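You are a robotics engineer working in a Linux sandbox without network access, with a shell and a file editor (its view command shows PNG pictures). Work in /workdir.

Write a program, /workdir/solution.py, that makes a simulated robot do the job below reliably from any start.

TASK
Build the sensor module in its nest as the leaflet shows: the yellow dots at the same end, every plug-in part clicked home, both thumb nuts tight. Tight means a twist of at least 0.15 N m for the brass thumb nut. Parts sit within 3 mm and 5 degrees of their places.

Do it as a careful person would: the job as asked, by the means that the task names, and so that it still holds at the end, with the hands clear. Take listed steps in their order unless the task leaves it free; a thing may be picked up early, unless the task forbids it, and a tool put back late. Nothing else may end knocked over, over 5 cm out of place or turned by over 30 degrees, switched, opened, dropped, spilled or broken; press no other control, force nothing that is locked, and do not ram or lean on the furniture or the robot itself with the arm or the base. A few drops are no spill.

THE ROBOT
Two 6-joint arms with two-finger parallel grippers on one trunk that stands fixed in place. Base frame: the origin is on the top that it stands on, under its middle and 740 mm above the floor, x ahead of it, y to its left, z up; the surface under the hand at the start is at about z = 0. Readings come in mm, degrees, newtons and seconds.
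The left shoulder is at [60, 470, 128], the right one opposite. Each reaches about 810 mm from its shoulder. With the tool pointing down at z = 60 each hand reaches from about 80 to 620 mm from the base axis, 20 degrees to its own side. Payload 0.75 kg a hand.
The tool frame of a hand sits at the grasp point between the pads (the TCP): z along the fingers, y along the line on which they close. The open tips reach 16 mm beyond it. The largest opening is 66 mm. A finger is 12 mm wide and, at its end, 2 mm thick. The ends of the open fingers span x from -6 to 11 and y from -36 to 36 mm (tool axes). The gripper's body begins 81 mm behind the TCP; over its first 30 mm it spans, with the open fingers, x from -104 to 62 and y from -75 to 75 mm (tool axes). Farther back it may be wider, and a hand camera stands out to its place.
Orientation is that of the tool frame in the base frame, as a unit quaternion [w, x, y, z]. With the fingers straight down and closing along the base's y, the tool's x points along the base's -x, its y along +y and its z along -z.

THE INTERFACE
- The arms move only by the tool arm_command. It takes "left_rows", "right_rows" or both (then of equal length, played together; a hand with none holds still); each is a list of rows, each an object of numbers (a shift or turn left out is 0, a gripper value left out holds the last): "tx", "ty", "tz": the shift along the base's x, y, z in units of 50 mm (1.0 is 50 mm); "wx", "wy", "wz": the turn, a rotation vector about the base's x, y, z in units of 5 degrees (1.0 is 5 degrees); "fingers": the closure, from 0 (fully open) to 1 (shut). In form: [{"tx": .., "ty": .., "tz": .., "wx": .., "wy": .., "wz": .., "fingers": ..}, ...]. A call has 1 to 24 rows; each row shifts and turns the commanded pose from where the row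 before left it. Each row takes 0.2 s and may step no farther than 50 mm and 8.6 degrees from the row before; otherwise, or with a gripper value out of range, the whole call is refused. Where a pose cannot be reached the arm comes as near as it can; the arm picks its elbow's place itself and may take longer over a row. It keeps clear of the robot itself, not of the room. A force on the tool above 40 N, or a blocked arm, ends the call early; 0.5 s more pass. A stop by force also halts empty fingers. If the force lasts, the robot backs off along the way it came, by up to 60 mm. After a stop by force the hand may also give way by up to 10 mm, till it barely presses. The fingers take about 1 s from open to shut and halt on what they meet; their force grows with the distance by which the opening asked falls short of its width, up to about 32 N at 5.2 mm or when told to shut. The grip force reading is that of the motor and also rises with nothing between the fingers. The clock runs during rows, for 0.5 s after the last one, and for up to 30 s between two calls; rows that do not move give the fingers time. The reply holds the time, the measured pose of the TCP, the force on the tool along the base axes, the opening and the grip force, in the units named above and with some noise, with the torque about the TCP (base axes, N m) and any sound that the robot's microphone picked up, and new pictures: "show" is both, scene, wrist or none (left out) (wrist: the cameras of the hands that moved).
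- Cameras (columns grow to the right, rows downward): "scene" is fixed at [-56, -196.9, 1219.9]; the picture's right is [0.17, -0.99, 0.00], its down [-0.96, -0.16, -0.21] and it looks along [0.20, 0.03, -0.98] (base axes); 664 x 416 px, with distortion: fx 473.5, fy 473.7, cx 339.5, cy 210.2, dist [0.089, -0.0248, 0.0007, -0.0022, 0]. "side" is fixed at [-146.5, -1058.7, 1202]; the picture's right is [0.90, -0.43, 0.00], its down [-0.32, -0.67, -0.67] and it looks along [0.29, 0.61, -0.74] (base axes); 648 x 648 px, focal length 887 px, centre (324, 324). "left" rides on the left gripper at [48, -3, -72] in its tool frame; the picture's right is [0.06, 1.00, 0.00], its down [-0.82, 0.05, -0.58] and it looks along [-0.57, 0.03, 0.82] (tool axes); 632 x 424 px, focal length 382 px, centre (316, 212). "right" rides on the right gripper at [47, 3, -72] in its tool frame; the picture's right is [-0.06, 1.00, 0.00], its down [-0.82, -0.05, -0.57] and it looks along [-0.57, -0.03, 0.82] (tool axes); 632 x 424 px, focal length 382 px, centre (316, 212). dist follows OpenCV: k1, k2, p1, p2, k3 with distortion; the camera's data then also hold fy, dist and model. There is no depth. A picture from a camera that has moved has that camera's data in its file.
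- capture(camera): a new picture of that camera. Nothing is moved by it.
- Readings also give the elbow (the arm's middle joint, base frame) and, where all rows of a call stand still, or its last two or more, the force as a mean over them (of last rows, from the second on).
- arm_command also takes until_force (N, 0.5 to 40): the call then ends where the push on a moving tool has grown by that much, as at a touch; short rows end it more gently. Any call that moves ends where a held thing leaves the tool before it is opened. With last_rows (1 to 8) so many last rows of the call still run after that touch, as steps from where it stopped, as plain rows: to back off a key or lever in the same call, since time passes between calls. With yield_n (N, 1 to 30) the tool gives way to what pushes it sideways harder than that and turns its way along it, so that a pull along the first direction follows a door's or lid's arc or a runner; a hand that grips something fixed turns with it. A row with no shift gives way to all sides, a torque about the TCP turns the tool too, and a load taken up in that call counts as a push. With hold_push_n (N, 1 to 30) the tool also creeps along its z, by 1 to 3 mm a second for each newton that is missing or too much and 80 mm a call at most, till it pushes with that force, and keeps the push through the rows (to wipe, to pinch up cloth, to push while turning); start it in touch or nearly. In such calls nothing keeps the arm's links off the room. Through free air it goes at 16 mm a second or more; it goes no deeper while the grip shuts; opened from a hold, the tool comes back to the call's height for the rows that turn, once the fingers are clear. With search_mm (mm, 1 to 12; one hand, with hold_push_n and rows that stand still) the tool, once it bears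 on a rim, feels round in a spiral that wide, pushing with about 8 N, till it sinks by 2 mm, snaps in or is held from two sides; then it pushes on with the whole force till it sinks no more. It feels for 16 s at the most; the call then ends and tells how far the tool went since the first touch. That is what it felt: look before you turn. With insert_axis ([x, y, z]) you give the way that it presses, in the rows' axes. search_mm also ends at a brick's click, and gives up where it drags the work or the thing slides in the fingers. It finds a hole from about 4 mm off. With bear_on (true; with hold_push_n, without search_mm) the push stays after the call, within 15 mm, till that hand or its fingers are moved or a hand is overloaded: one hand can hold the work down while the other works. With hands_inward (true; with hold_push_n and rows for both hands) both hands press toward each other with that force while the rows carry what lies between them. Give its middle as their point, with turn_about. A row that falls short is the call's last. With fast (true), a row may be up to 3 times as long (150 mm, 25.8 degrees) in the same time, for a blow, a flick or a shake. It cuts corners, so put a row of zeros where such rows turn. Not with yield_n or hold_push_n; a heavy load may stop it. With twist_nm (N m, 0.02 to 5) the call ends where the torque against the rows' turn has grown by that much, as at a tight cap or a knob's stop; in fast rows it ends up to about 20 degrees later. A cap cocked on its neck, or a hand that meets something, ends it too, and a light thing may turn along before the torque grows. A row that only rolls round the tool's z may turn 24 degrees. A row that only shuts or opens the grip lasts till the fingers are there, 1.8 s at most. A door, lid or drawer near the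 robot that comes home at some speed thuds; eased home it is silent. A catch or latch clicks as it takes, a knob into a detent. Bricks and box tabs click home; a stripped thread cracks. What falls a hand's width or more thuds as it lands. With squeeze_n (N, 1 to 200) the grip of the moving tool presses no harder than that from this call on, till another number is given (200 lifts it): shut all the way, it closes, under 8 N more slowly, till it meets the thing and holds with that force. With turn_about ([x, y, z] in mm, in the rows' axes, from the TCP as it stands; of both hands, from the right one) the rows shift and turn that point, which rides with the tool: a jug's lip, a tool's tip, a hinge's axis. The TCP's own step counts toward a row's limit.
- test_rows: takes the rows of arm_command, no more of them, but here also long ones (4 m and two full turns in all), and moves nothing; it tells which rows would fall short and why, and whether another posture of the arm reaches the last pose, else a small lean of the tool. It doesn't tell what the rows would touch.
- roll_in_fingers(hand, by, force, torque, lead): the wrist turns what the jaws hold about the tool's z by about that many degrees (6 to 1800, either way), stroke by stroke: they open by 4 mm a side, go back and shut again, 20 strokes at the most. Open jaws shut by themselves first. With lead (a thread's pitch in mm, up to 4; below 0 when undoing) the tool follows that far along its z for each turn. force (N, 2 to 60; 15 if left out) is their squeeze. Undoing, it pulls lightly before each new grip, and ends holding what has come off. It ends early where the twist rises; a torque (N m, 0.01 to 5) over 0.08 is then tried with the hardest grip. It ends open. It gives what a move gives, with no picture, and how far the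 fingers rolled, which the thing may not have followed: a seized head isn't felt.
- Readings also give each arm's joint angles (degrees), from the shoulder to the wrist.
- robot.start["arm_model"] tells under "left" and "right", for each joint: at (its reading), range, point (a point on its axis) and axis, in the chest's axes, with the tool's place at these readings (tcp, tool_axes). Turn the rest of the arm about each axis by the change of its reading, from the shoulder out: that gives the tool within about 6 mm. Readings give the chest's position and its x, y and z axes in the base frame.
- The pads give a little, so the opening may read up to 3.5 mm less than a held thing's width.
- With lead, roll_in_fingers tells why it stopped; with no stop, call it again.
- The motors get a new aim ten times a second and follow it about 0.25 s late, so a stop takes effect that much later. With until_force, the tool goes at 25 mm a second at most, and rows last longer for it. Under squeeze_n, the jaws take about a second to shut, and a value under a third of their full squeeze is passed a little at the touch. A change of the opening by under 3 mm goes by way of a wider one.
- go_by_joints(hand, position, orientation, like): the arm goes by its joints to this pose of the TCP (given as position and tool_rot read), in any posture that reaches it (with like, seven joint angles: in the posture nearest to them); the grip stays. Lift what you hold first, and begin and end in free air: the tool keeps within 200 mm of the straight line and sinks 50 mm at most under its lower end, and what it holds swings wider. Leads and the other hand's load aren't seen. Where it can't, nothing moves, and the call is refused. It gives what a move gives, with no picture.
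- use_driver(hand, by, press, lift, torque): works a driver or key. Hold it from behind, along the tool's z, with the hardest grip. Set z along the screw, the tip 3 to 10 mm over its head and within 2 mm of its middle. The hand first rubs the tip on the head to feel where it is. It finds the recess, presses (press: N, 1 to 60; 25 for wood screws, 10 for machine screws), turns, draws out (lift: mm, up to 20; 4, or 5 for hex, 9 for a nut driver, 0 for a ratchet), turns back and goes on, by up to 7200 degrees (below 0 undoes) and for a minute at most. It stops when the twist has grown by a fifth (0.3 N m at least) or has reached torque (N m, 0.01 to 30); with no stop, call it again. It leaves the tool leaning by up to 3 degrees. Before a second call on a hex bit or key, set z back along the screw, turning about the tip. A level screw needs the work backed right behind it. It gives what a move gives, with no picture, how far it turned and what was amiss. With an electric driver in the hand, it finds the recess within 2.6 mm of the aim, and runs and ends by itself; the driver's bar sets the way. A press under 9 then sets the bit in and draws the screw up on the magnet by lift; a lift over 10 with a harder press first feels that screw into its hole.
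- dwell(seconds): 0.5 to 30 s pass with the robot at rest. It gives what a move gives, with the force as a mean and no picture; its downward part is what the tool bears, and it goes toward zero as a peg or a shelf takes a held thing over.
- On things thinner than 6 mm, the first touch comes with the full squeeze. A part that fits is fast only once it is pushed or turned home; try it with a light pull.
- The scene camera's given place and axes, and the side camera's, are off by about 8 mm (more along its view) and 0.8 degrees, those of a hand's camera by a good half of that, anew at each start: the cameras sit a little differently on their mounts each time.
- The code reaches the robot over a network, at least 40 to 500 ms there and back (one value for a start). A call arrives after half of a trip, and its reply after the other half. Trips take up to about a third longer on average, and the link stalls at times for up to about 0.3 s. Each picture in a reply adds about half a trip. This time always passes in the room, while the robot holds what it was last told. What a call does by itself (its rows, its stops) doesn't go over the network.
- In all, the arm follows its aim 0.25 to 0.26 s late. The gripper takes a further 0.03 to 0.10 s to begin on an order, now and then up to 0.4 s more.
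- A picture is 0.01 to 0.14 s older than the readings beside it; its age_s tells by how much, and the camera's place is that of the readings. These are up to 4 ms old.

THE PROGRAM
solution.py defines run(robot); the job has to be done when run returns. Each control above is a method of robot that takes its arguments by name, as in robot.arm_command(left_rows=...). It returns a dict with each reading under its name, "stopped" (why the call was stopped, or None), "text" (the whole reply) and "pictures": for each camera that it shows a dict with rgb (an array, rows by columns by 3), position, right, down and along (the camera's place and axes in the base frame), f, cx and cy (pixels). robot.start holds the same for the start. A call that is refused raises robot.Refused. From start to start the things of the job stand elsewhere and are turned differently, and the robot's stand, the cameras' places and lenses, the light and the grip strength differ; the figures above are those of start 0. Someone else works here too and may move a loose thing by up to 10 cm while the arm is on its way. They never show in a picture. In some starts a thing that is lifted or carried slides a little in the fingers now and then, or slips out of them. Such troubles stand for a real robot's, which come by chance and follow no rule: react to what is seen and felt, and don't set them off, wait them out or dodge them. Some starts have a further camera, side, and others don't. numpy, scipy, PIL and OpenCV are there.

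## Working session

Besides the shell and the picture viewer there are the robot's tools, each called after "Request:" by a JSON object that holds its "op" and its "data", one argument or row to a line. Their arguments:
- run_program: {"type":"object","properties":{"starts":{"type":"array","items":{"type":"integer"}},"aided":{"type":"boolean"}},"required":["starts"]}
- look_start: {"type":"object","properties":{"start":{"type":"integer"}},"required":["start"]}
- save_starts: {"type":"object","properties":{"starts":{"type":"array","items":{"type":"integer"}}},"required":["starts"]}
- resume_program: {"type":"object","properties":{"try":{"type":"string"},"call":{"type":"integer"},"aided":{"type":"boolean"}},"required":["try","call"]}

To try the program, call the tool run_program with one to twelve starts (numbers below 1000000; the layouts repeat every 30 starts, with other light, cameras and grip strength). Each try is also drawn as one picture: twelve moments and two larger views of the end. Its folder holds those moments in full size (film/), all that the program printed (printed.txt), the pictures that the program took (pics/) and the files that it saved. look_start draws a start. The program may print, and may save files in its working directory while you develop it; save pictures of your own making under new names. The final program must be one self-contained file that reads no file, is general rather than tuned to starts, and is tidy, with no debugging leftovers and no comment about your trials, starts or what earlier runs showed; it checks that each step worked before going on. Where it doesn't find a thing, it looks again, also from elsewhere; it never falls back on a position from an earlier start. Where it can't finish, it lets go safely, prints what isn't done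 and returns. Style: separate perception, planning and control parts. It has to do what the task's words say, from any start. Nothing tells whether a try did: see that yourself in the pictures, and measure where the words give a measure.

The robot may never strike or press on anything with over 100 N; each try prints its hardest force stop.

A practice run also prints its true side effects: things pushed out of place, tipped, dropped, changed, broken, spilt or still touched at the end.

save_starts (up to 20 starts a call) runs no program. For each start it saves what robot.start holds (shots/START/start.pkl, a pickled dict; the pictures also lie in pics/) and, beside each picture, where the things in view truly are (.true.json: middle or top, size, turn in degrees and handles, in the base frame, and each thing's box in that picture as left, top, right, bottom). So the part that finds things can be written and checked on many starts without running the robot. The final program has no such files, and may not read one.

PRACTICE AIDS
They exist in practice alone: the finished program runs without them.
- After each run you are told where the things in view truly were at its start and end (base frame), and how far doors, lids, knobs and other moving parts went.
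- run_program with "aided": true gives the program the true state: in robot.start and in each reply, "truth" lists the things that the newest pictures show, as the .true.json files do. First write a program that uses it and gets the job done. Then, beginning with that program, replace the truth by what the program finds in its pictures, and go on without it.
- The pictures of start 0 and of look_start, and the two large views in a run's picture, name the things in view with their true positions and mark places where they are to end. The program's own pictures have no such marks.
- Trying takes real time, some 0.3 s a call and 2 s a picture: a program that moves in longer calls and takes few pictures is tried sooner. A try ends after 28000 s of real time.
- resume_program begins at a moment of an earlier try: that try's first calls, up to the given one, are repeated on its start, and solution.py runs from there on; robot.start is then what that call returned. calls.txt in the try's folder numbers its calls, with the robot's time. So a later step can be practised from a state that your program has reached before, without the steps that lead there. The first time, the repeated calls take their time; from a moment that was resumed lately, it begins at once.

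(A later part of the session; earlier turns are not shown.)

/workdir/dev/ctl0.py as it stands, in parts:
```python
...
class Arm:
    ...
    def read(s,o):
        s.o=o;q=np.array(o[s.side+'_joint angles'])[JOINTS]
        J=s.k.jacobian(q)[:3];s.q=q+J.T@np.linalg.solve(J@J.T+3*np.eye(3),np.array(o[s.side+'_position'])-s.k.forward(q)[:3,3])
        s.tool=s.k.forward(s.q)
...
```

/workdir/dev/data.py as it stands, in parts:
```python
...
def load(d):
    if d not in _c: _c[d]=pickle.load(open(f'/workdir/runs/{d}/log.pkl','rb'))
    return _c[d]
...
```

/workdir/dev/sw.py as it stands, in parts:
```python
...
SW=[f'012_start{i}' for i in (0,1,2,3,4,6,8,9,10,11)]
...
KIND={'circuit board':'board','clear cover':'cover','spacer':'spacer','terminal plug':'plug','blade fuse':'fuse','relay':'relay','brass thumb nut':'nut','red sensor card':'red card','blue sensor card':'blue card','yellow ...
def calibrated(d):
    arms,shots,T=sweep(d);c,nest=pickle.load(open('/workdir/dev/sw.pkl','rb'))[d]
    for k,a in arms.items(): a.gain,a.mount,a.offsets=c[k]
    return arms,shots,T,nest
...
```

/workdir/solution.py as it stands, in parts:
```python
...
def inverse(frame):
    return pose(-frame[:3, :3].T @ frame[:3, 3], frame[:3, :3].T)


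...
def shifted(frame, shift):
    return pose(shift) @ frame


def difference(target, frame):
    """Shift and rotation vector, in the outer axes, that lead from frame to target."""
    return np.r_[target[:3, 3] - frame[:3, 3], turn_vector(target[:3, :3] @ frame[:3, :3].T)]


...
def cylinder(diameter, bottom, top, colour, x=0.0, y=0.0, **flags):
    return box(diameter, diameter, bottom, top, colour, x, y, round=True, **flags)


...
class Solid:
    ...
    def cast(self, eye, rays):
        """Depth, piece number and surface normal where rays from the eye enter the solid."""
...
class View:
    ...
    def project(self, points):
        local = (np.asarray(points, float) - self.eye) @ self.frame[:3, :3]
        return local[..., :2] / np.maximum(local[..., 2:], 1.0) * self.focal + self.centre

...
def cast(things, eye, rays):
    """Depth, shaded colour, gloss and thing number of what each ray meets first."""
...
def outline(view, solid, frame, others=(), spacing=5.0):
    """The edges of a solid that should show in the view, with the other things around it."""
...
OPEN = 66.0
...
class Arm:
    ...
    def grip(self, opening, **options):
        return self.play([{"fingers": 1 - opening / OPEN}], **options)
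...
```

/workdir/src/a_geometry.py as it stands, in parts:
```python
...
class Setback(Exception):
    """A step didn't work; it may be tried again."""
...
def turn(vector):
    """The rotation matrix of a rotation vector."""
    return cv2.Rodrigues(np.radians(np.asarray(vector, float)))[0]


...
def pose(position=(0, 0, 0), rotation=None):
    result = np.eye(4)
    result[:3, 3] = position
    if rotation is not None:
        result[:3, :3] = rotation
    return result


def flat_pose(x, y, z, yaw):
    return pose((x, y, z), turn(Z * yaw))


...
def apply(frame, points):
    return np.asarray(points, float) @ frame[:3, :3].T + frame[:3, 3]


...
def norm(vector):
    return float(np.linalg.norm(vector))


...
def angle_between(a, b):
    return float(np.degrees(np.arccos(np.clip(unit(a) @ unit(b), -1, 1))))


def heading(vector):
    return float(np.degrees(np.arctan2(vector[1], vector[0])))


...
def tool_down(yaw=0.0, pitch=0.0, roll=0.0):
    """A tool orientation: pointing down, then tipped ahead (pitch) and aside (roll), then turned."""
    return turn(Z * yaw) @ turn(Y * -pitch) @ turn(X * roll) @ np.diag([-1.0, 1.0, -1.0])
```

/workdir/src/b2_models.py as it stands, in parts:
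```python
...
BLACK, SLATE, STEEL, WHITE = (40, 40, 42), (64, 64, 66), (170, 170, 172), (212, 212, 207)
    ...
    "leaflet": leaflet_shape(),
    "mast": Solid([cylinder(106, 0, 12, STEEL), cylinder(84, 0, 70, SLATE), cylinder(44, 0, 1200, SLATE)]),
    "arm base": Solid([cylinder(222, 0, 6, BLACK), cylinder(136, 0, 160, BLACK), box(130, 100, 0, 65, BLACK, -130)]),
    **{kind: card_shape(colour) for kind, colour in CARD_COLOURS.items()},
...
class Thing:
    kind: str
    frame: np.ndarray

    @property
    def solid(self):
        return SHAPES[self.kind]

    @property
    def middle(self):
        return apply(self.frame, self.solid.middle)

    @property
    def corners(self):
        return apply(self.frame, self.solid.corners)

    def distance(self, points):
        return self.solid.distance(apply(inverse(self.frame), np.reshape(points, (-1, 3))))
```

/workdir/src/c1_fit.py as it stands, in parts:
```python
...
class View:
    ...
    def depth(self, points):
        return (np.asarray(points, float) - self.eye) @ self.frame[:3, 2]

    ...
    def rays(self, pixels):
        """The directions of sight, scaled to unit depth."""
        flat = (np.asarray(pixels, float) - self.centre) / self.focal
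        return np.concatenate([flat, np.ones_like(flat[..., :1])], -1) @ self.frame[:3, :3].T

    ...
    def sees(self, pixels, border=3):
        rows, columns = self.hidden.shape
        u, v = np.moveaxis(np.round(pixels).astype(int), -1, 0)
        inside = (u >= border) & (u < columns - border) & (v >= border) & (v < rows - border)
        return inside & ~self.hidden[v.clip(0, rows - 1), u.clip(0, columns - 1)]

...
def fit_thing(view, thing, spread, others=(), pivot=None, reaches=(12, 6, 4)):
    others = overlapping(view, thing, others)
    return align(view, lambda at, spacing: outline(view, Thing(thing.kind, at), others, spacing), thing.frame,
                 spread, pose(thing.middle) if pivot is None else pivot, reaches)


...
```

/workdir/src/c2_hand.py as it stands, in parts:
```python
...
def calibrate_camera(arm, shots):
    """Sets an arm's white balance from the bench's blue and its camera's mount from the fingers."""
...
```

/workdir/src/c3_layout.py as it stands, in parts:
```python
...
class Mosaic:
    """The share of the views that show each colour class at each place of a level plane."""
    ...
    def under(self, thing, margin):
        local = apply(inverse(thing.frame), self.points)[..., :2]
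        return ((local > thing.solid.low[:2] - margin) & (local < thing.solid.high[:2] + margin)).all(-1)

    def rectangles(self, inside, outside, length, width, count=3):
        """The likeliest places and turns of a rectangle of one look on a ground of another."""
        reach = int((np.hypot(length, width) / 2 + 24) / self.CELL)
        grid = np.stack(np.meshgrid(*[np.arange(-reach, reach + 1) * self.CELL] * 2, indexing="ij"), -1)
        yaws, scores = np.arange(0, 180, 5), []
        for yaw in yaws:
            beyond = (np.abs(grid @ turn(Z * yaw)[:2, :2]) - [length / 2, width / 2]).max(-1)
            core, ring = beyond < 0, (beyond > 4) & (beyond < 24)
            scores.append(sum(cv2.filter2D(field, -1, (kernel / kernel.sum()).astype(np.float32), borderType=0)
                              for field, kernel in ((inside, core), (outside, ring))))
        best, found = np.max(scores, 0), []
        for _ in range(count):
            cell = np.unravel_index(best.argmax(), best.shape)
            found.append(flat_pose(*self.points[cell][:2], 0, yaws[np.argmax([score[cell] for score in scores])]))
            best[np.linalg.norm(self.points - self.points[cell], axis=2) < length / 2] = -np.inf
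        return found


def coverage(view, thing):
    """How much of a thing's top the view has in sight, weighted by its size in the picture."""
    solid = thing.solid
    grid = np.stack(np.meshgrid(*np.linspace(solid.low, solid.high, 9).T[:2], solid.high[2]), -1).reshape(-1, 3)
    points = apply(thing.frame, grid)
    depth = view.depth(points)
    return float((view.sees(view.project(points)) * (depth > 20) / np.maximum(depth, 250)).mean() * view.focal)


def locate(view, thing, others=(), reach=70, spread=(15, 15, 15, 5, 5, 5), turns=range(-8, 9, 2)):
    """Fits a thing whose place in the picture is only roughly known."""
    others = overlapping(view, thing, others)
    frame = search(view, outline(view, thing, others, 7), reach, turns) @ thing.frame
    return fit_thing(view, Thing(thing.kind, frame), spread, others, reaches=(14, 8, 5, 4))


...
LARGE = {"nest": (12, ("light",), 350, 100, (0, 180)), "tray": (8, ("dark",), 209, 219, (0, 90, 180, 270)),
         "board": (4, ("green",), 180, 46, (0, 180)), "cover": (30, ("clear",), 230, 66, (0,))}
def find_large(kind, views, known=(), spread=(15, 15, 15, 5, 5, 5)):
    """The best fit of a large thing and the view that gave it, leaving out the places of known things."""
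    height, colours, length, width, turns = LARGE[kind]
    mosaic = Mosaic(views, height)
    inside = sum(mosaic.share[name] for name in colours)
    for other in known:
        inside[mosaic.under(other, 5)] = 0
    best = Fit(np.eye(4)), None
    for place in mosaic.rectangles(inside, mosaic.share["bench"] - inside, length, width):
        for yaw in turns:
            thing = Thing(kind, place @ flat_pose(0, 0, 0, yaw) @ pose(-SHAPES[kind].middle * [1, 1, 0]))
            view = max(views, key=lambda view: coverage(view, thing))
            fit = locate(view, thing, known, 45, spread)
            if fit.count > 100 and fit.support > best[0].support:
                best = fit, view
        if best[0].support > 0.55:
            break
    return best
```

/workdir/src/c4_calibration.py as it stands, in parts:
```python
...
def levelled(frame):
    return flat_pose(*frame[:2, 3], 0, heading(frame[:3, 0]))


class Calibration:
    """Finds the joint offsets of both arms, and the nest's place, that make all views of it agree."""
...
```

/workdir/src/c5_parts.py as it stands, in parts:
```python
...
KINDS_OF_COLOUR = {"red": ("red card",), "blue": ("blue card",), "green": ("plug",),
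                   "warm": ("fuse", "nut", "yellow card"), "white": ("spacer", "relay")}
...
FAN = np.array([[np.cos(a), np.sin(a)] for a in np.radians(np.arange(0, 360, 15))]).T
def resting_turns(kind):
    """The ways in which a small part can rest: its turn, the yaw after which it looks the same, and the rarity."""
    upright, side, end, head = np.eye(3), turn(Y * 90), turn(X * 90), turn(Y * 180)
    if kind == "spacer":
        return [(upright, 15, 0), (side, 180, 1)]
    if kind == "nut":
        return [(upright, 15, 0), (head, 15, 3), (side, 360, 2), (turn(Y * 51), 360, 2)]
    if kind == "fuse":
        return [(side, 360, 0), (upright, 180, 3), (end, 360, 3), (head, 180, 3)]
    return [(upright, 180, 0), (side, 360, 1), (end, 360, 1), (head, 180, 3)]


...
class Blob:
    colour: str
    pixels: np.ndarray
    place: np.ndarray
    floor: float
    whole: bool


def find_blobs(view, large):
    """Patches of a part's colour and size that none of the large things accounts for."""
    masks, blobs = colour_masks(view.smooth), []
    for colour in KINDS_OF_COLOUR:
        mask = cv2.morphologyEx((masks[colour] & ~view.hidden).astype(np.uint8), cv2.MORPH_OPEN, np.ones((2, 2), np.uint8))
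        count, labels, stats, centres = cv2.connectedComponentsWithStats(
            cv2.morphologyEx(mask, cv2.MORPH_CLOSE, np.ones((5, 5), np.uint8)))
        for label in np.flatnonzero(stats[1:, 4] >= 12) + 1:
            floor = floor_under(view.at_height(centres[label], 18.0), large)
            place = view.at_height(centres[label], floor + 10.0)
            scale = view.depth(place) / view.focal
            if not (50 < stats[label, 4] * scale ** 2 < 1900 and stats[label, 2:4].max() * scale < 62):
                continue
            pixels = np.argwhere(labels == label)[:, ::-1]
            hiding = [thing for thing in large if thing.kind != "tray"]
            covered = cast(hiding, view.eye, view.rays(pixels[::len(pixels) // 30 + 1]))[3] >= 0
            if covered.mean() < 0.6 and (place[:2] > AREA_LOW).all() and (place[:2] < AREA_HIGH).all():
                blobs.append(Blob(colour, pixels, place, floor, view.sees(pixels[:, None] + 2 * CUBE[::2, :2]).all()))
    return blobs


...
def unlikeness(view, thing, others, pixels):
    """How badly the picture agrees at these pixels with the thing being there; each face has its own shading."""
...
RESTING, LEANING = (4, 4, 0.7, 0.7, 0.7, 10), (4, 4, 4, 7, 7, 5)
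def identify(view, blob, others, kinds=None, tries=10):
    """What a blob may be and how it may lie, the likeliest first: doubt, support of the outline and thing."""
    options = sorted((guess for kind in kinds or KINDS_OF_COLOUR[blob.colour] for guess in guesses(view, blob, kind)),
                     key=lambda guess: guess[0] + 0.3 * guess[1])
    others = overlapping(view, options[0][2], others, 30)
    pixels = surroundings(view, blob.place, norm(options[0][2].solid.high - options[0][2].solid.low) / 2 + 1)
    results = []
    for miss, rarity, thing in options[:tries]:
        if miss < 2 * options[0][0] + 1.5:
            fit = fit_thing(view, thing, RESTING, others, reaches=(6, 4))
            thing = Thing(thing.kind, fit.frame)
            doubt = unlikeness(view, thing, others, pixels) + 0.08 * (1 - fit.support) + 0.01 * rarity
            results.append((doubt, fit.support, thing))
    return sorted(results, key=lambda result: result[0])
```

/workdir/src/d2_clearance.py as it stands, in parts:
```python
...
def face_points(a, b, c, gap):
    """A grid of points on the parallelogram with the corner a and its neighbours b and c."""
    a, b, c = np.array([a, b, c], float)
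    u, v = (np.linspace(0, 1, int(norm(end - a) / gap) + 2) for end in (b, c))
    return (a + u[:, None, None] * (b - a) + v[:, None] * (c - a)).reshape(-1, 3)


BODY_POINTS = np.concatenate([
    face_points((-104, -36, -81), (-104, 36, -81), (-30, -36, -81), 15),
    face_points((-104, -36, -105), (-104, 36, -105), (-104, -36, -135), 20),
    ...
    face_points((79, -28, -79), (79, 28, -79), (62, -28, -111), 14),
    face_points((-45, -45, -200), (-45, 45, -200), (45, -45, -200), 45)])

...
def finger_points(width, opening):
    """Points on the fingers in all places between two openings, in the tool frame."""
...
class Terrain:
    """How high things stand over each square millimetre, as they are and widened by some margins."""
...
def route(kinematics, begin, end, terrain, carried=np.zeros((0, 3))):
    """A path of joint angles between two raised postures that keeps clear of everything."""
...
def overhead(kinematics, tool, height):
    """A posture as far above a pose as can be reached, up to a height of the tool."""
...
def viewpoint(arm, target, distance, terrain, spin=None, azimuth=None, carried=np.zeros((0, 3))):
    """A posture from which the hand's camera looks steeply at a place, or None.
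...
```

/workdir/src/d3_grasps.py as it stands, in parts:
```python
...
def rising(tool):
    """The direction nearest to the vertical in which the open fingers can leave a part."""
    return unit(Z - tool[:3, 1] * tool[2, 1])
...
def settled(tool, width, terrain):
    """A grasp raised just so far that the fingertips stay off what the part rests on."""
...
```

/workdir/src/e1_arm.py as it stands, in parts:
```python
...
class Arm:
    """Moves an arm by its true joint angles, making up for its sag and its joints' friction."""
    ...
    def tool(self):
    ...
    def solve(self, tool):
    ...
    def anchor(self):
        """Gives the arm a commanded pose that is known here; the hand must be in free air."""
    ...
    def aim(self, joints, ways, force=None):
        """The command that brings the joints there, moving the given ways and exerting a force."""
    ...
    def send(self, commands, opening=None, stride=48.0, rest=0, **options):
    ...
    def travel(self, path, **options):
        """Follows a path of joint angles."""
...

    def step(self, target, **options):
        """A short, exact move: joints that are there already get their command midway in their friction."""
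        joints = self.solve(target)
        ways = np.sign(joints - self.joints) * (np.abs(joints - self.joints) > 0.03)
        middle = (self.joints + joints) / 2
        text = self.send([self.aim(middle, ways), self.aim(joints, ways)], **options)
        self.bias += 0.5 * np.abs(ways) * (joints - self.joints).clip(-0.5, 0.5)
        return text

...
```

View /tmp/a.png

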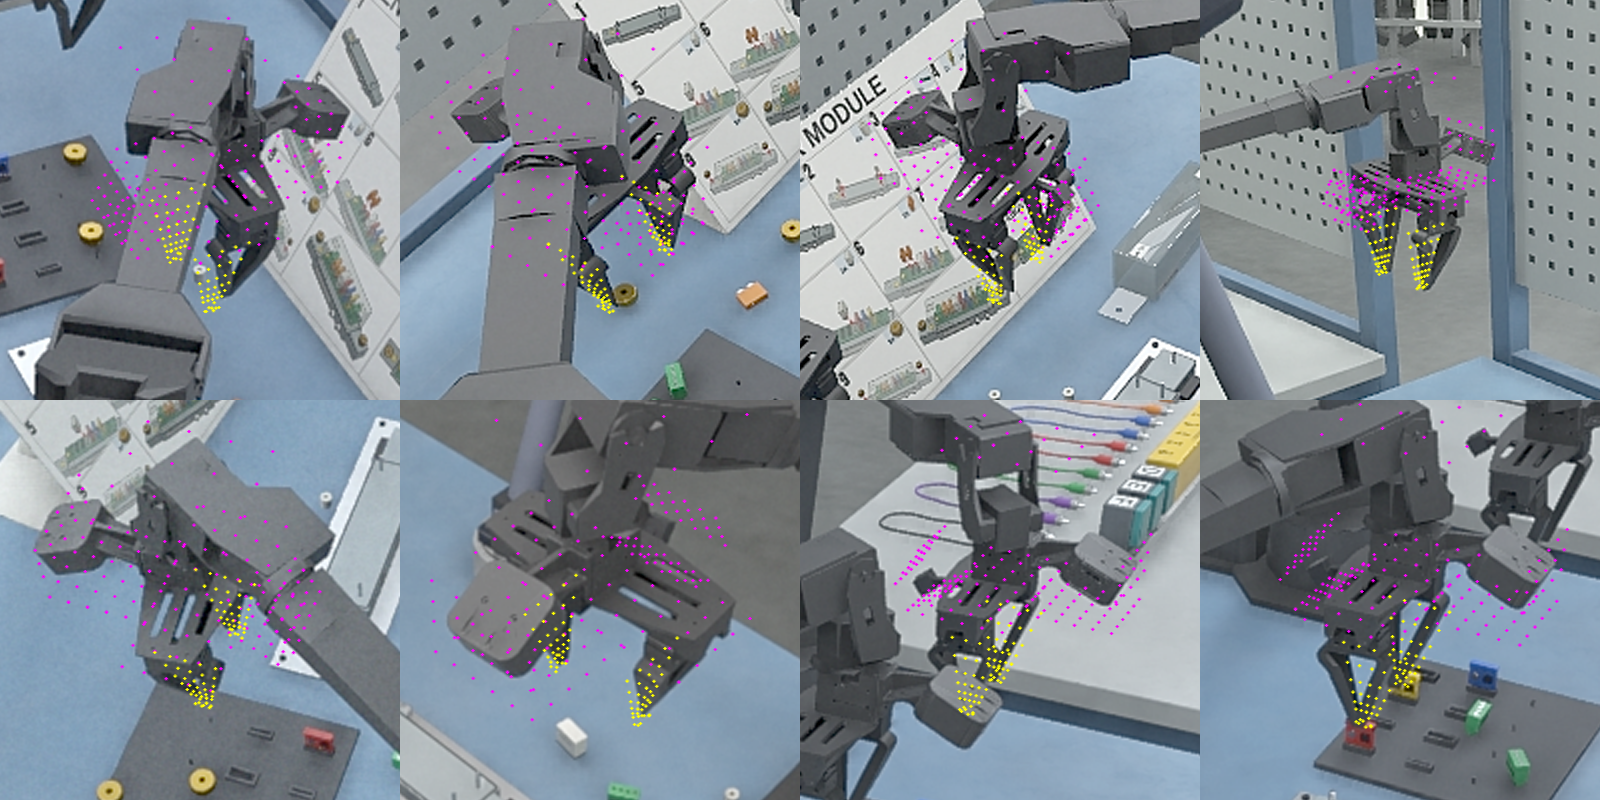

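```bash
cd /workdir && python3 - <<'E'
s=open('src/d2_clearance.py').read()
a=s.index('    face_points((-104, -36, -81)');b=s.index('    face_points((-45, -45')
s=s[:a]+'''    face_points((-104, -32, -86), (-104, 32, -86), (-30, -32, -84), 15),
    face_points((-104, -32, -110), (-104, 32, -110), (-100, -32, -135), 20),
    face_points((-30, -76, -81), (-30, 76, -81), (36, -76, -81), 20),
    face_points((61, -18, -62), (61, 18, -62), (34, -18, -81), 12),
    face_points((70, -18, -78), (70, 18, -78), (60, -18, -108), 14),
'''+s[b:]
open('src/d2_clearance.py','w').write(s)
s=open('src/c3_layout.py').read()
a=s.index('    def rectangles(');b=s.index('def coverage')
s=s[:a]+'''    def rectangles(self, inside, outside, length, width, yaws=range(0, 180, 5), open_behind=False):
        """The likeliest places and turns of a rectangle of one look on a ground of another, the best first."""
        reach = int((np.hypot(length, width) / 2 + 24) / self.CELL)
        grid = np.stack(np.meshgrid(*[np.arange(-reach, reach + 1) * self.CELL] * 2, indexing="ij"), -1)
        scores = []
        for yaw in yaws:
            local = grid @ turn(Z * yaw)[:2, :2]
            beyond = (np.abs(local) - [length / 2, width / 2]).max(-1)
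            core, ring = beyond < 0, (beyond > 2) & (beyond < 24) & ~(open_behind & (local[..., 0] > 0))
            scores.append(sum(cv2.filter2D(share, -1, (kernel / kernel.sum()).astype(np.float32), borderType=0)
                              for share, kernel in ((inside, core), (outside, ring))))
        best = np.max(scores, 0)
        while best.max() > 0.5:
            cell = np.unravel_index(best.argmax(), best.shape)
            yield flat_pose(*self.points[cell][:2], 0, yaws[np.argmax([score[cell] for score in scores])])
            best[np.linalg.norm(self.points - self.points[cell], axis=2) < length / 2] = -np.inf


'''+s[b:]
s=s.replace('''    for place in mosaic.rectangles(inside, mosaic.share["bench"] - inside, length, width):''','''    for place in itertools.islice(mosaic.rectangles(inside, mosaic.share["bench"] - inside, length, width), 3):''')
s+='''

def find_leaflet(ground, known):
    """The leaflet, by the light strip that it shows along its foot."""
    light = ground.share["light"].copy()
    for other in known:
        light[ground.under(other, 15)] = 0
    places = ground.rectangles(light, ground.share["bench"] - light, 50, 420, range(-45, 46, 3), open_behind=True)
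    place = next(places, None)
    return None if place is None else Thing("leaflet", place @ pose(-27 * X))
'''
open('src/c3_layout.py','w').write(s)
s=open('src/b2_models.py').read()
s=s.replace('''    frame: np.ndarray

    @property
    def solid''','''    frame: np.ndarray
    doubt: float = 0.0
    seen_from: float = np.inf

    @property
    def solid''')
open('src/b2_models.py','w').write(s)
s=open('src/c5_parts.py').read()
s=s.replace('''    """What a blob may be and how it may lie, the likeliest first: doubt, support of the outline and thing."""''','''    """The part that a blob most likely is, in its likeliest pose."""''')
s=s.replace('''            doubt = unlikeness(view, thing, others, pixels) + 0.08 * (1 - fit.support) + 0.01 * rarity
            results.append((doubt, fit.support, thing))
    return sorted(results, key=lambda result: result[0])
''','''            thing.doubt = unlikeness(view, thing, others, pixels) + 0.08 * (1 - fit.support) + 0.01 * rarity
            thing.seen_from = blob.range
            results.append(thing)
    return min(results, key=lambda thing: thing.doubt)


def refit(view, thing, others, spread=RESTING):
    """A part's exact pose in a near view: resting flat, or leaning if the picture says so."""
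    flat = fit_thing(view, thing, spread, others, reaches=(18, 9, 5, 4))
    leaning = fit_thing(view, Thing(thing.kind, flat.frame), LEANING, others, reaches=(10, 6, 4))
    return leaning if leaning.support > flat.support + 0.04 else flat
''')
s=s.replace('''    whole: bool
''','''    range: float
''')
s=s.replace('''                blobs.append(Blob(colour, pixels, place, floor, view.sees(pixels[:, None] + 2 * CUBE[::2, :2]).all()))''','''                whole = view.sees(pixels[:, None] + 2 * CUBE[::2, :2]).all()
                slant = max(angle_between(view.eye - place, Z) - 35, 0)
                blobs.append(Blob(colour, pixels, place, floor, norm(view.eye - place) + 10 * slant + 500 * (not whole)))''')
open('src/c5_parts.py','w').write(s)
s=open('src/e1_arm.py').read()
s=s.replace('''    def step(self, target, **options):''','''    def step(self, target, force=None, **options):''')
s=s.replace('''        text = self.send([self.aim(middle, ways), self.aim(joints, ways)], **options)
        self.bias += 0.5''','''        text = self.send([self.aim(middle, ways, force), self.aim(joints, ways, force)], **options)
        self.bias += 0.5''')
open('src/e1_arm.py','w').write(s)
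E
cat > src/c6_bench.py <<'E'
# =============================================================================
# Perception: what is known of the bench
# =============================================================================

class Bench:
    """The fixtures, the loose things and those that are built in already."""

    def __init__(self, arms):
        self.shoulders = [arm.kinematics.shoulder * [1, 1, 0] for arm in arms]
        self.fixtures = [Thing("mast", np.eye(4))] + [Thing("arm base", pose(place)) for place in self.shoulders]
        self.loose, self.built = [], []
        self.nest = self.bare = self.clutter = None

    @property
    def things(self):
        return self.fixtures + self.built + self.loose

    @property
    def large(self):
        return self.fixtures + self.built + [thing for thing in self.loose if thing.kind in LARGE]

    def without(self, *some):
        return [thing for thing in self.things if not any(thing is other for other in some)]

    def of_kind(self, kind):
        return [thing for thing in self.loose if thing.kind == kind]

    def replace(self, kind, things):
        self.loose = [thing for thing in self.loose if thing.kind != kind] + things

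    def note_large(self, kind, views):
        known = [thing for thing in self.large if thing.kind != kind]
        spread = (15, 15, 8, 8, 8, 5) if kind == "board" else (15, 15, 2, 0.5, 0.5, 5)
        fit, view = find_large(kind, views, known, spread)
        if fit.support > 0.3:
            self.replace(kind, [Thing(kind, fit.frame if kind == "board" else levelled(fit.frame))])

    def note_ground(self, views):
        """Finds the leaflet, the bare parts of the bench and dark things that have no model."""
        ground = Mosaic(views, 0)
        leaflet = find_leaflet(ground, self.large)
        self.fixtures += [leaflet] if leaflet else []
        self.bare = ground.share["bench"] > 0.6
        dark = ground.share["dark"] > 0.7
        for thing in self.large:
            dark[ground.under(thing, 30)] = False
        self.clutter = 16 * ndimage.binary_opening(dark, np.ones((2, 2))).astype(np.uint8)

    def note_parts(self, views):
        """Takes in the small parts that the views show, unless they are known from a better view."""
        order = list(KINDS_OF_COLOUR)
        sightings = [(view, blob) for view in views for blob in find_blobs(view, self.large)
                     if min(norm(blob.place - place) for place in self.shoulders) < 700]
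        for view, blob in sorted(sightings, key=lambda pair: (order.index(pair[1].colour), pair[1].range)):
            sight = view.eye + np.outer(view.depth(blob.place) + np.arange(-24, 25, 4), view.rays(blob.pixels.mean(0)))
            near = [thing for thing in self.loose if thing.kind not in LARGE and thing.distance(sight).min() < 6]
            stale = [thing for thing in near if thing.kind in KINDS_OF_COLOUR[blob.colour] and blob.range < 0.8 * thing.seen_from]
            if len(stale) < len(near) and not stale:
                continue
            thing = identify(view, blob, self.without(*stale))
            if thing.doubt < 0.45:
                self.loose = [other for other in self.loose if other not in stale] + [thing]
E
cat > src/f1_look.py <<'E'
# =============================================================================
# Control: moving over the bench and looking at it
# =============================================================================

NOTHING = np.zeros((0, 3))
# the camera's distance from the waist, its bearing (outward is positive), its height and the tool's lean
PARKED = (210, 25, 380, -10)
SWEEP = ((150, 40, 380, -16), (250, 22, 385, -12), (250, -8, 385, -12), (150, -22, 380, -16),
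         (270, -38, 380, -12), (290, -66, 375, -12), (150, -85, 380, -16))


def stance(arm, radius, bearing, height, lean):
    shoulder = arm.kinematics.shoulder
    bearing *= np.sign(shoulder[1])
    rotation = tool_down(bearing, lean)
    eye = shoulder * [1, 1, 0] + radius * turn(Z * bearing)[:, 0] + height * Z
    return arm.solve(pose(eye - rotation @ arm.given_mount[:3, 3], rotation))


class Mover:
    """Leads one arm at a time over the bench while the other waits out of the way."""

    def __init__(self, robot):
        self.robot = robot
        self.arms = [Arm(robot, side) for side in ("left", "right")]
        self.bench = Bench(self.arms)
        self.active = None

    def terrain(self, *without):
        return Terrain(self.bench.without(*without), self.bench.clutter)

    def use(self, arm):
        """Makes this the working arm."""
        if self.active is not None and self.active is not arm:
            self.fly(self.active, stance(self.active, *PARKED))
        self.active = arm

    def fly(self, arm, joints, then=(), terrain=None, carried=NOTHING, **options):
        """Lifts the hand and takes it by a free way to a raised posture, and on from there."""
        if arm.command is None:
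            arm.anchor()
        path = [overhead(arm.kinematics, arm.tool, 125.0)] * 2 if arm.tool[2, 3] < 115 else []
        path += route(arm.kinematics, path[0] if path else arm.joints, joints, terrain or self.terrain(), carried)
        arm.travel(path + list(then), **options)

    def hover(self, arm, tool, **options):
        """Brings the hand down to a pose from straight above it."""
        self.use(arm)
        above = overhead(arm.kinematics, tool, max(125.0, tool[2, 3] + 20))
        self.fly(arm, above, [above, arm.solve(tool)], **options)

    def look_at(self, target, distance, arms=None, **wishes):
        """A picture of a place by the first of the arms that can look at it, or None."""
        terrain = self.terrain()
        arms = arms or sorted(self.arms, key=lambda arm: norm(target - arm.kinematics.shoulder) - 120 * (arm is self.active))
        for arm in arms:
            joints = viewpoint(arm, np.asarray(target, float), distance, terrain, **wishes)
            if joints is not None:
                self.use(arm)
                self.fly(arm, joints, terrain=terrain, opening=OPEN, rest=1, look=True)
                return arm.shot()
        return None

    def sweep(self, arm, more=0):
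        """Pictures of an arm's side of the bench from high above."""
        shots = []
        self.use(arm)
        self.fly(arm, stance(arm, *PARKED), opening=OPEN)
        for radius, bearing, height, lean in SWEEP:
            arm.travel([stance(arm, radius, bearing + more, height, lean)], rest=1, look=True)
            shots.append(arm.shot())
        return shots

    def survey(self):
        """Gets to know the cameras, the joints' zeros and where everything lies."""
        for arm in self.arms:
            arm.anchor()
            arm.travel([stance(arm, *PARKED)])
        shots = []
        for arm in self.arms:
            shots += self.sweep(arm)
            calibrate_camera(arm, shots[-len(SWEEP):])
        views = [shot.view() for shot in shots]
        fit, view = find_large("nest", views)
        if fit.support < 0.3:
            raise Setback("the nest wasn't found")
        calibration = Calibration(self.arms)
        calibration.add(shots[views.index(view)], fit)
        calibration.solve()
        self.calibrate(calibration, shots)
        views = [shot.view() for shot in shots]
        for kind in ("tray", "board", "cover"):
            self.bench.note_large(kind, views)
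        self.bench.note_ground(views)
        self.bench.note_parts(views)

    def calibrate(self, calibration, shots):
        """Adds views of the nest, with the wrists turned this way and that."""
        def take_in(shot):
            view, nest = shot.view(), Thing("nest", calibration.nest)
            if angle_between(view.eye - nest.middle, Z) < 48 and coverage(view, nest) > 0.5:
                fit = locate(view, nest, reach=90)
                if fit.support > 0.45:
                    calibration.add(shot, fit)
                    calibration.solve()

        for shot in shots:
            take_in(shot)
        for arm in self.arms[::-1]:
            near_end = np.sign((arm.kinematics.shoulder - calibration.nest[:3, 3]) @ calibration.nest[:3, 0])
            for along, distance, spin in ((40, 330, 0), (0, 300, 90), (50, 290, -90)):
                shot = self.look_at(apply(calibration.nest, (near_end * along, 0, 20)), distance, [arm], spin=spin)
                if shot is not None:
                    take_in(shot)
                    shots.append(shot)
        self.bench.nest = Thing("nest", calibration.nest)
        self.bench.fixtures.append(self.bench.nest)
E
cat > dev/exp_survey.py <<'E'
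import pickle
class Tap:
    def __init__(s,robot): s._r=robot;s.start=robot.start;s.Refused=robot.Refused;s.log=[]
    def __getattr__(s,n):
        f=getattr(s._r,n)
        def g(**k):
            o=f(**k);s.log.append((n,k,o));return o
        return g
def run(robot):
    robot=Tap(robot);m=Mover(robot)
    try: m.survey()
    finally: pickle.dump((robot.start,robot.log),open('log.pkl','wb'))
    print('clock',m.active.reply['clock'],[t.kind for t in m.bench.fixtures],len(m.bench.loose))
E
cd dev && python3 - <<'E'
from sw import *
L=pickle.load(open('large.pkl','rb'))
for d in SW:
    arms,shots,T,nest=calibrated(d);b=Bench(list(arms.values()));b.nest=Thing('nest',nest);b.fixtures.append(b.nest);views=[s.view() for s in shots['sweep']];t=time.time()
    for k in ('tray','board','cover'): b.note_large(k,views)
    b.note_ground(views);t1=time.time();b.note_parts(views)
    s=''
    for th in b.loose:
        if th.kind in LARGE: continue
        tr=min(T,key=lambda t:norm(np.array(t['centre'])-th.middle));e=norm(np.array(tr['centre'])-th.middle)
        if e>14 or KIND[tr['name']]!=th.kind: s+=f" FALSE {th.kind}{th.middle.round()} {th.doubt:.2f} {th.seen_from:.0f}"
    lf=b.fixtures[-1];print(d,lf.kind,lf.frame[:2,3].round(),round(heading(lf.frame[:3,0])),len(b.loose),s,round(t1-t,1),round(time.time()-t1,1))
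a=arms['left']
for s in SWEEP: print(stance(a,*s))
E
```

```text
012_start0 leaflet [493. -49.] 3 22  FALSE spacer[-59.  29.   6.] 0.20 579 FALSE spacer[613. 632.   7.] 0.37 652 FALSE spacer[635. 625.   7.] 0.35 679 FALSE relay[ 537. -812.    7.] 0.27 689 FALSE relay[ 591. -800.   15.] 0.27 1267 4.7 2.1
012_start1 leaflet [ 421. -244.] 0 21  FALSE relay[ 377. -852.   16.] 0.31 551 FALSE spacer[-65.  31.   6.] 0.26 581 FALSE relay[448. 626.  14.] 0.21 959 FALSE relay[331. 627.   7.] 0.26 1023 3.9 2.3
012_start2 leaflet [ 481. -156.] -9 20  FALSE spacer[274. 682.   6.] 0.39 465 FALSE relay[-50. -20.  15.] 0.20 564 FALSE relay[-106. -146.   16.] 0.28 1268 3.2 1.5
012_start3 leaflet [453.  43.] -6 23  FALSE relay[ 386. -752.   16.] 0.16 452 FALSE relay[ 236. -801.   14.] 0.36 490 FALSE relay[ 567. -740.   15.] 0.24 670 FALSE relay[ 264. -751.   15.] 0.34 952 FALSE relay[446. 664.  16.] 0.30 975 FALSE relay[ 248. -847.   16.] 0.30 1070 3.9 2.7
012_start4 leaflet [ 485. -104.] -9 19  FALSE fuse[241. 355.  21.] 0.23 383 FALSE relay[ 243. -827.   15.] 0.19 438 FALSE spacer[-54.  31.   6.] 0.16 561 3.6 1.4
012_start6 leaflet [517.  76.] 0 20  FALSE fuse[241. 353.  21.] 0.24 373 FALSE relay[ 262. -805.    7.] 0.39 438 FALSE spacer[ 419. -819.    7.] 0.38 530 FALSE relay[ 280. -706.    7.] 0.30 973 3.1 1.6
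012_start8 leaflet [461. -80.] 9 27  FALSE plug[ 132. -282.   14.] 0.35 387 FALSE relay[ 407. -725.   16.] 0.37 453 FALSE relay[ 423. -701.   14.] 0.15 455 FALSE relay[ 444. -695.   16.] 0.26 470 FALSE spacer[ 291. -691.    6.] 0.28 480 FALSE relay[ 629. -767.    7.] 0.22 743 FALSE spacer[ 641. -737.    7.] 0.34 748 FALSE relay[ 625. -804.    7.] 0.22 756 FALSE relay[  70. -311.    7.] 0.43 880 FALSE relay[ 327. -698.   16.] 0.16 930 FALSE relay[612. 766.   7.] 0.23 1225 4.2 3.2
012_start9 leaflet [505.  41.] -3 21  FALSE plug[ 167. -206.   12.] 0.42 940 FALSE fuse[241. 357.  21.] 0.26 376 FALSE relay[ 383. -740.   14.] 0.18 441 FALSE spacer[536. 764.   7.] 0.38 631 FALSE relay[ 233. -848.   14.] 0.25 1065 3.5 1.7
012_start10 leaflet [505. -63.] -3 25  FALSE relay[478. 666.  14.] 0.35 493 FALSE relay[ 414. -810.    7.] 0.21 510 FALSE relay[-48. -17.  15.] 0.20 566 FALSE spacer[-60.  34.   6.] 0.18 578 FALSE relay[ 261. -799.   15.] 0.32 1001 FALSE spacer[312.  67.   6.] 0.18 1018 FALSE relay[454. 615.   7.] 0.23 1105 FALSE spacer[ 626. -796.    6.] 0.21 1270 3.9 2.5
012_start11 leaflet [473. -52.] 0 25  FALSE relay[454. 663.  16.] 0.34 467 FALSE relay[ 42. -21.  15.] 0.19 540 FALSE spacer[-54.  37.   6.] 0.20 575 FALSE relay[ 583. -754.    7.] 0.18 670 FALSE relay[ 542. -850.    7.] 0.22 696 FALSE relay[ 124. -792.   14.] 0.17 928 FALSE relay[239. 727.   7.] 0.31 1027 FALSE relay[365. 732.  15.] 0.09 1092 3.8 2.2
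[-40.67 -23.01 101.03  -0.21 117.98  -0.75]
[-22.48  -5.43  82.37  -0.11 115.05  -0.52]
[  7.52  -5.43  82.37  -0.11 115.05  -0.52]
[ 21.33 -23.01 101.03  -0.21 117.98  -0.75]
[ 37.55  -1.75  79.16  -0.1  114.59  -0.49]
[ 65.57   2.03  75.59  -0.1  114.38  -0.46]
[ 84.33 -23.01 101.03  -0.21 117.98  -0.75]
```

```bash
cd /workdir && python3 - <<'E'
s=open('src/b2_models.py').read()
s=s.replace("cylinder(106, 0, 12, STEEL)","cylinder(132, 0, 12, STEEL)")
open('src/b2_models.py','w').write(s)
s=open('src/c5_parts.py').read()
s=s.replace("(upright, 180, 3), (end, 360, 3), (head, 180, 3)]\n    return [(upright, 180, 0)","(upright, 180, 5), (end, 360, 5), (head, 180, 5)]\n    return [(upright, 180, 0)")
a=s.index("            hiding = [");b=s.index("                whole =")
s=s[:a]+'''            hiding = [thing for thing in large if thing.kind != "tray"]
            covered = cast(hiding, view.eye, view.rays(pixels[::len(pixels) // 30 + 1]))[3] >= 0
            ring = np.round(view.project(place * [1, 1, 0] + 36 * np.c_[FAN.T, 0 * FAN[0]])).astype(int)
            ring = ring[view.sees(ring)]
            if covered.mean() < 0.6 and (floor > 0 or masks["bench"][ring[:, 1], ring[:, 0]].sum() > 0.3 * len(ring)):
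'''+s[b:]
open('src/c5_parts.py','w').write(s)
E
cat > src/f2_handle.py <<'E'
# =============================================================================
# Control: taking parts and putting them in their places
# =============================================================================

IN_HAND = (2.0, 0.3, 1.5, 1.2, 4.0, 3.0)


class Handler(Mover):
    """Handles one part at a time; `grasp` is the pose of the held part in the tool frame."""

    def __init__(self, robot):
        super().__init__(robot)
        self.held = self.grasp = None

    def reach(self, arm, target, tolerance=0.4, tries=4, **options):
        """Steps to a pose until the readings show it."""
        for _ in range(tries):
            arm.step(target, **options)
            miss = difference(target, arm.tool)
            if norm(miss[:3]) < tolerance and norm(miss[3:]) < 1.5 * tolerance:
                break

    def inspect(self, thing):
        """Looks at a thing from near by; returns it as it is found there, or None."""
        large = thing.kind in LARGE
        shot = self.look_at(thing.middle, 330 if large else 230)
        if shot is None:
            return thing
        view = shot.view()
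        if large:
            fit = locate(view, thing, self.bench.without(thing), 40, (8, 8, 5, 4, 4, 5))
            thing.frame = fit.frame if fit.support > 0.4 else thing.frame
            return thing if fit.support > 0.4 else None
        self.bench.loose.remove(thing)
        self.bench.note_parts([view])
        same = [other for other in self.bench.of_kind(thing.kind) if norm(other.middle - thing.middle) < 25]
        return min(same, key=lambda other: norm(other.middle - thing.middle), default=None)

    def take(self, thing, hold):
        """Grips a thing and lifts it."""
        arm, way = hold.arm, rising(hold.tool)
        tips = apply(hold.tool, finger_points(hold.width, hold.opening))[:, 2].min()
        top = apply(thing.frame, GRIPS[thing.kind][0][2])[2] + 5 if thing.kind in LARGE else thing.corners[:, 2].max()
        height = max(top, tips + 10) + 10 + 10 * (thing.kind == "cover") - tips
        self.hover(arm, shifted(hold.tool, way * height), opening=hold.opening, rest=1, look=True)
        fit = refit(arm.shot().view(), thing, self.bench.without(thing))
        if fit.support < 0.3:
            raise Setback(f"the {thing.kind} isn't where it was seen")
        tool = fit.frame @ inverse(thing.frame) @ hold.tool
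        thing.frame = fit.frame
        tool = settled(tool, hold.width, self.terrain(thing))
        self.reach(arm, shifted(tool, way * (height - 6)), 0.8, 2)
        self.reach(arm, tool, 0.8, 2)
        arm.grip(0.0)
        if not hold.width - 4.5 < arm.width < hold.width + 2:
            raise Setback(f"the fingers closed to {arm.width:.0f} mm on the {thing.kind}")
        self.held, self.grasp = thing, self.centred(inverse(arm.tool) @ thing.frame, hold)
        self.bench.loose.remove(thing)
        arm.travel([arm.solve(shifted(tool, way * 30))], stride=12, rest=1, look=True)
        self.check_grasp(arm.shot())

    def centred(self, grasp, hold):
        """The pose that the closing fingers give a part."""
        axis, _, point = GRIPS[self.held_kind(hold)][hold.key[1]]
        return grasp

    def check_grasp(self, shot):
        """Measures how the part sits in the fingers."""
        thing, tool = self.held, shot.tool
        thing.frame = tool @ self.grasp
        fit = fit_thing(shot.view(), thing, IN_HAND, self.bench.things, tool @ pose(PAD), (14, 7, 4))
        if fit.support < 0.2:
            raise Setback(f"the {thing.kind} has slipped")
        self.grasp = inverse(tool) @ fit.frame
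        thing.frame = fit.frame
E
cat > dev/harness.py <<'E'
# ---- development harness (not part of the final program)
import pickle,time,os,sys,traceback
np.set_printoptions(suppress=True,linewidth=200,precision=2)
LOG=open('log.txt','w')
def say(*a): print(*a,file=LOG,flush=True)
class Tap:
    def __init__(s,robot,n=0): s._r=robot;s.start=robot.start;s.Refused=robot.Refused;s.n=n;s.last=robot.start
    def __getstate__(s): return {'n':s.n}
    def __setstate__(s,d): s.__dict__.update(d)
    def __getattr__(s,n):
        if n.startswith('_'): raise AttributeError(n)
        f=getattr(s._r,n)
        def g(**k):
            s.n+=1;o=f(**k);s.last=o;side=k.get('hand') or k.get('camera') or ('left' if 'left_rows' in k else 'right')
            if side not in('left','right'): side='left'
            rows=k.get(side+'_rows',[]);extra=' '.join(l for l in o['text'].split('\n') if l and not any(l.startswith(p) for p in('clock','left_','right_','chest','Pict','pict','truth')))[:260]
            say(f"#{s.n} t{o['clock']:.1f} {n[:6]} {side[0]} r{len(rows)}",{a:b for a,b in k.items() if a not in('left_rows','right_rows','show','hand','position','orientation','like','camera')} or '',np.array(o[side+'_position']).round(1),'w',o[side+'_width'],'F',np.array(o[side+'_contact_force']).round(0),o['stopped'] or '',extra)
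            return o
        return g
NPIC=[0]
def snap(view,things,tag,others=()):
    im=cv2.resize(np.ascontiguousarray(view.rgb.clip(0,255).astype(np.uint8)[...,::-1]),None,fx=2,fy=2,interpolation=cv2.INTER_CUBIC)
    for k,t in enumerate(things):
        for u,v in (outline(view,t,[o for o in list(others)+list(things) if o is not t]).pixels+.5)*2-.5: cv2.circle(im,(int(round(u*4)),int(round(v*4))),5,[(255,0,255),(0,255,255),(0,0,255)][k%3],-1,cv2.LINE_AA,2)
    NPIC[0]+=1;name=f'v{NPIC[0]:03d}_{tag}.jpg'.replace(' ','_');cv2.imwrite(name,np.ascontiguousarray(im[::-1,::-1]));return name
def fmt(F): return f"{F[:3,3].round(1)} tilt{angle_between(F[:3,2],Z):.1f} yaw{heading(F[:3,0]):.1f}"
import copyreg
def checkpoint(job,tag):
    pickle.dump(job,open(f'ck_{job.robot.n}.pkl','wb'));say('CHECKPOINT',job.robot.n,tag)
def restore(robot,path):
    job=pickle.load(open(path,'rb'));tap=job.robot;tap._r=robot;tap.start=tap.last=robot.start;tap.Refused=robot.Refused;return job
E
cat > dev/exp_a.py <<'E'
def run(robot):
    m=Mover(Tap(robot));t=time.process_time()
    m.survey()
    say('cpu',time.process_time()-t)
    for th in m.bench.things: say(th.kind,th.middle.round(1),fmt(th.frame),round(th.doubt,2),round(min(th.seen_from,9999)))
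    print('clock',m.active.reply['clock'],len(m.bench.loose),__name__,m.robot.n)
    try: checkpoint(m,'survey')
    except Exception as e: print('pickle',e)
E
cat > mk.sh <<'E'
#!/bin/bash
cd /workdir; python3 - "$@" <<'P'
import sys,glob
parts=[open(f).read().rstrip('\n') for f in sorted(glob.glob('src/*.py'))+sys.argv[1:]]
open('solution.py','w').write('\n\n\n'.join(parts)+'\n')
compile(open('solution.py').read(),'s','exec')
P
E
chmod +x mk.sh; ./mk.sh dev/harness.py dev/exp_a.py
```

```text
(no output)
```

Request:
{"op": "run_program", "data": {
  "starts": [7,5],
  "aided": true
}}

```text
start 7: the program ran to its end; ended at 65 s after 28 calls; force stops 0; side effects: none; picture: runs/013_start7/film.png
truly, at the start (base frame, mm): circuit board middle [107.0, -205.0, 5.0], turned 100.0 degrees; clear cover middle [348.0, -303.0, 28.0], turned -91.0 degrees; spacer middle [158.0, 641.0, 7.0], turned -118.0 degrees; spacer middle [95.0, 346.0, 7.0], turned -66.0 degrees; spacer middle [231.0, 583.0, 7.0], turned -100.0 degrees; spacer middle [294.0, 564.0, 7.0], turned -123.0 degrees; terminal plug middle [366.0, 439.0, 20.0], turned -88.0 degrees; blade fuse middle [405.0, 242.0, 5.0], turned -43.0 degrees; blade fuse middle [390.0, 42.0, 5.0], turned 5.0 degrees; relay middle [150.0, 202.0, 16.0], turned -10.0 degrees; red sensor card middle [240.0, 355.0, 25.0], turned -90.0 degrees; blue sensor card middle [300.0, 505.0, 25.0], turned -90.0 degrees; yellow sensor card middle [240.0, 455.0, 25.0], turned -90.0 degrees; terminal plug middle [165.0, 278.0, 12.0], turned 29.0 degrees; brass thumb nut middle [396.0, 475.0, 16.0], turned -90.0 degrees; brass thumb nut middle [440.0, 420.0, 12.0], turned -84.0 degrees
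truly, at the end (base frame, mm): circuit board middle [107.0, -205.0, 5.0], turned 100.0 degrees; clear cover middle [348.0, -303.0, 28.0], turned -91.0 degrees; spacer middle [158.0, 641.0, 7.0], turned -118.0 degrees; spacer middle [95.0, 346.0, 7.0], turned -66.0 degrees; spacer middle [231.0, 583.0, 7.0], turned -100.0 degrees; spacer middle [294.0, 564.0, 7.0], turned -123.0 degrees; terminal plug middle [366.0, 439.0, 20.0], turned -88.0 degrees; blade fuse middle [405.0, 242.0, 5.0], turned -43.0 degrees; blade fuse middle [390.0, 42.0, 5.0], turned 5.0 degrees; relay middle [150.0, 202.0, 16.0], turned -10.0 degrees; red sensor card middle [240.0, 355.0, 25.0], turned -90.0 degrees; blue sensor card middle [300.0, 505.0, 25.0], turned -90.0 degrees; yellow sensor card middle [240.0, 455.0, 25.0], turned -90.0 degrees; terminal plug middle [165.0, 278.0, 12.0], turned 29.0 degrees; brass thumb nut middle [396.0, 475.0, 16.0], turned -90.0 degrees; brass thumb nut middle [440.0, 420.0, 12.0], turned -84.0 degrees
clock 64.8 18 <run_path> 28
pickle Can't pickle <class '<run_path>.Mover'>: import of module '<run_path>' failed

start 5: the program ran to its end; ended at 65 s after 28 calls; force stops 0; side effects: none; picture: runs/013_start5/film.png
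truly, at the start (base frame, mm): circuit board middle [100.0, -292.0, 14.0], turned -161.0 degrees; clear cover middle [480.0, -366.0, 28.0], turned -175.0 degrees; spacer middle [432.0, 390.0, 6.0], turned -93.0 degrees; spacer middle [80.0, 226.0, 7.0], turned -130.0 degrees; spacer middle [384.0, -65.0, 7.0], turned -112.0 degrees; spacer middle [253.0, 492.0, 7.0], turned 59.0 degrees; terminal plug middle [382.0, 470.0, 7.0], turned 101.0 degrees; blade fuse middle [210.0, 486.0, 5.0], turned 5.0 degrees; blade fuse middle [469.0, 52.0, 5.0], turned -33.0 degrees; relay middle [310.0, 471.0, 7.0], turned 65.0 degrees; red sensor card middle [240.0, 255.0, 25.0], turned -90.0 degrees; blue sensor card middle [300.0, 405.0, 25.0], turned -90.0 degrees; yellow sensor card middle [240.0, 355.0, 25.0], turned -90.0 degrees; terminal plug middle [300.0, 305.0, 21.0], turned -90.0 degrees; brass thumb nut middle [477.0, 342.0, 8.0], turned 101.0 degrees; brass thumb nut middle [575.0, 223.0, 8.0], turned -47.0 degrees
truly, at the end (base frame, mm): circuit board middle [100.0, -292.0, 14.0], turned -161.0 degrees; clear cover middle [480.0, -366.0, 28.0], turned -175.0 degrees; spacer middle [432.0, 390.0, 6.0], turned -93.0 degrees; spacer middle [80.0, 226.0, 7.0], turned -130.0 degrees; spacer middle [384.0, -65.0, 7.0], turned -112.0 degrees; spacer middle [253.0, 492.0, 7.0], turned 59.0 degrees; terminal plug middle [382.0, 470.0, 7.0], turned 101.0 degrees; blade fuse middle [210.0, 486.0, 5.0], turned 5.0 degrees; blade fuse middle [469.0, 52.0, 5.0], turned -33.0 degrees; relay middle [310.0, 471.0, 7.0], turned 65.0 degrees; red sensor card middle [240.0, 255.0, 25.0], turned -90.0 degrees; blue sensor card middle [300.0, 405.0, 25.0], turned -90.0 degrees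; yellow sensor card middle [240.0, 355.0, 25.0], turned -90.0 degrees; terminal plug middle [300.0, 305.0, 21.0], turned -90.0 degrees; brass thumb nut middle [477.0, 342.0, 8.0], turned 101.0 degrees; brass thumb nut middle [575.0, 223.0, 8.0], turned -47.0 degrees
clock 64.8 19 <run_path> 28
pickle Can't pickle <class '<run_path>.Mover'>: import of module '<run_path>' failed
```

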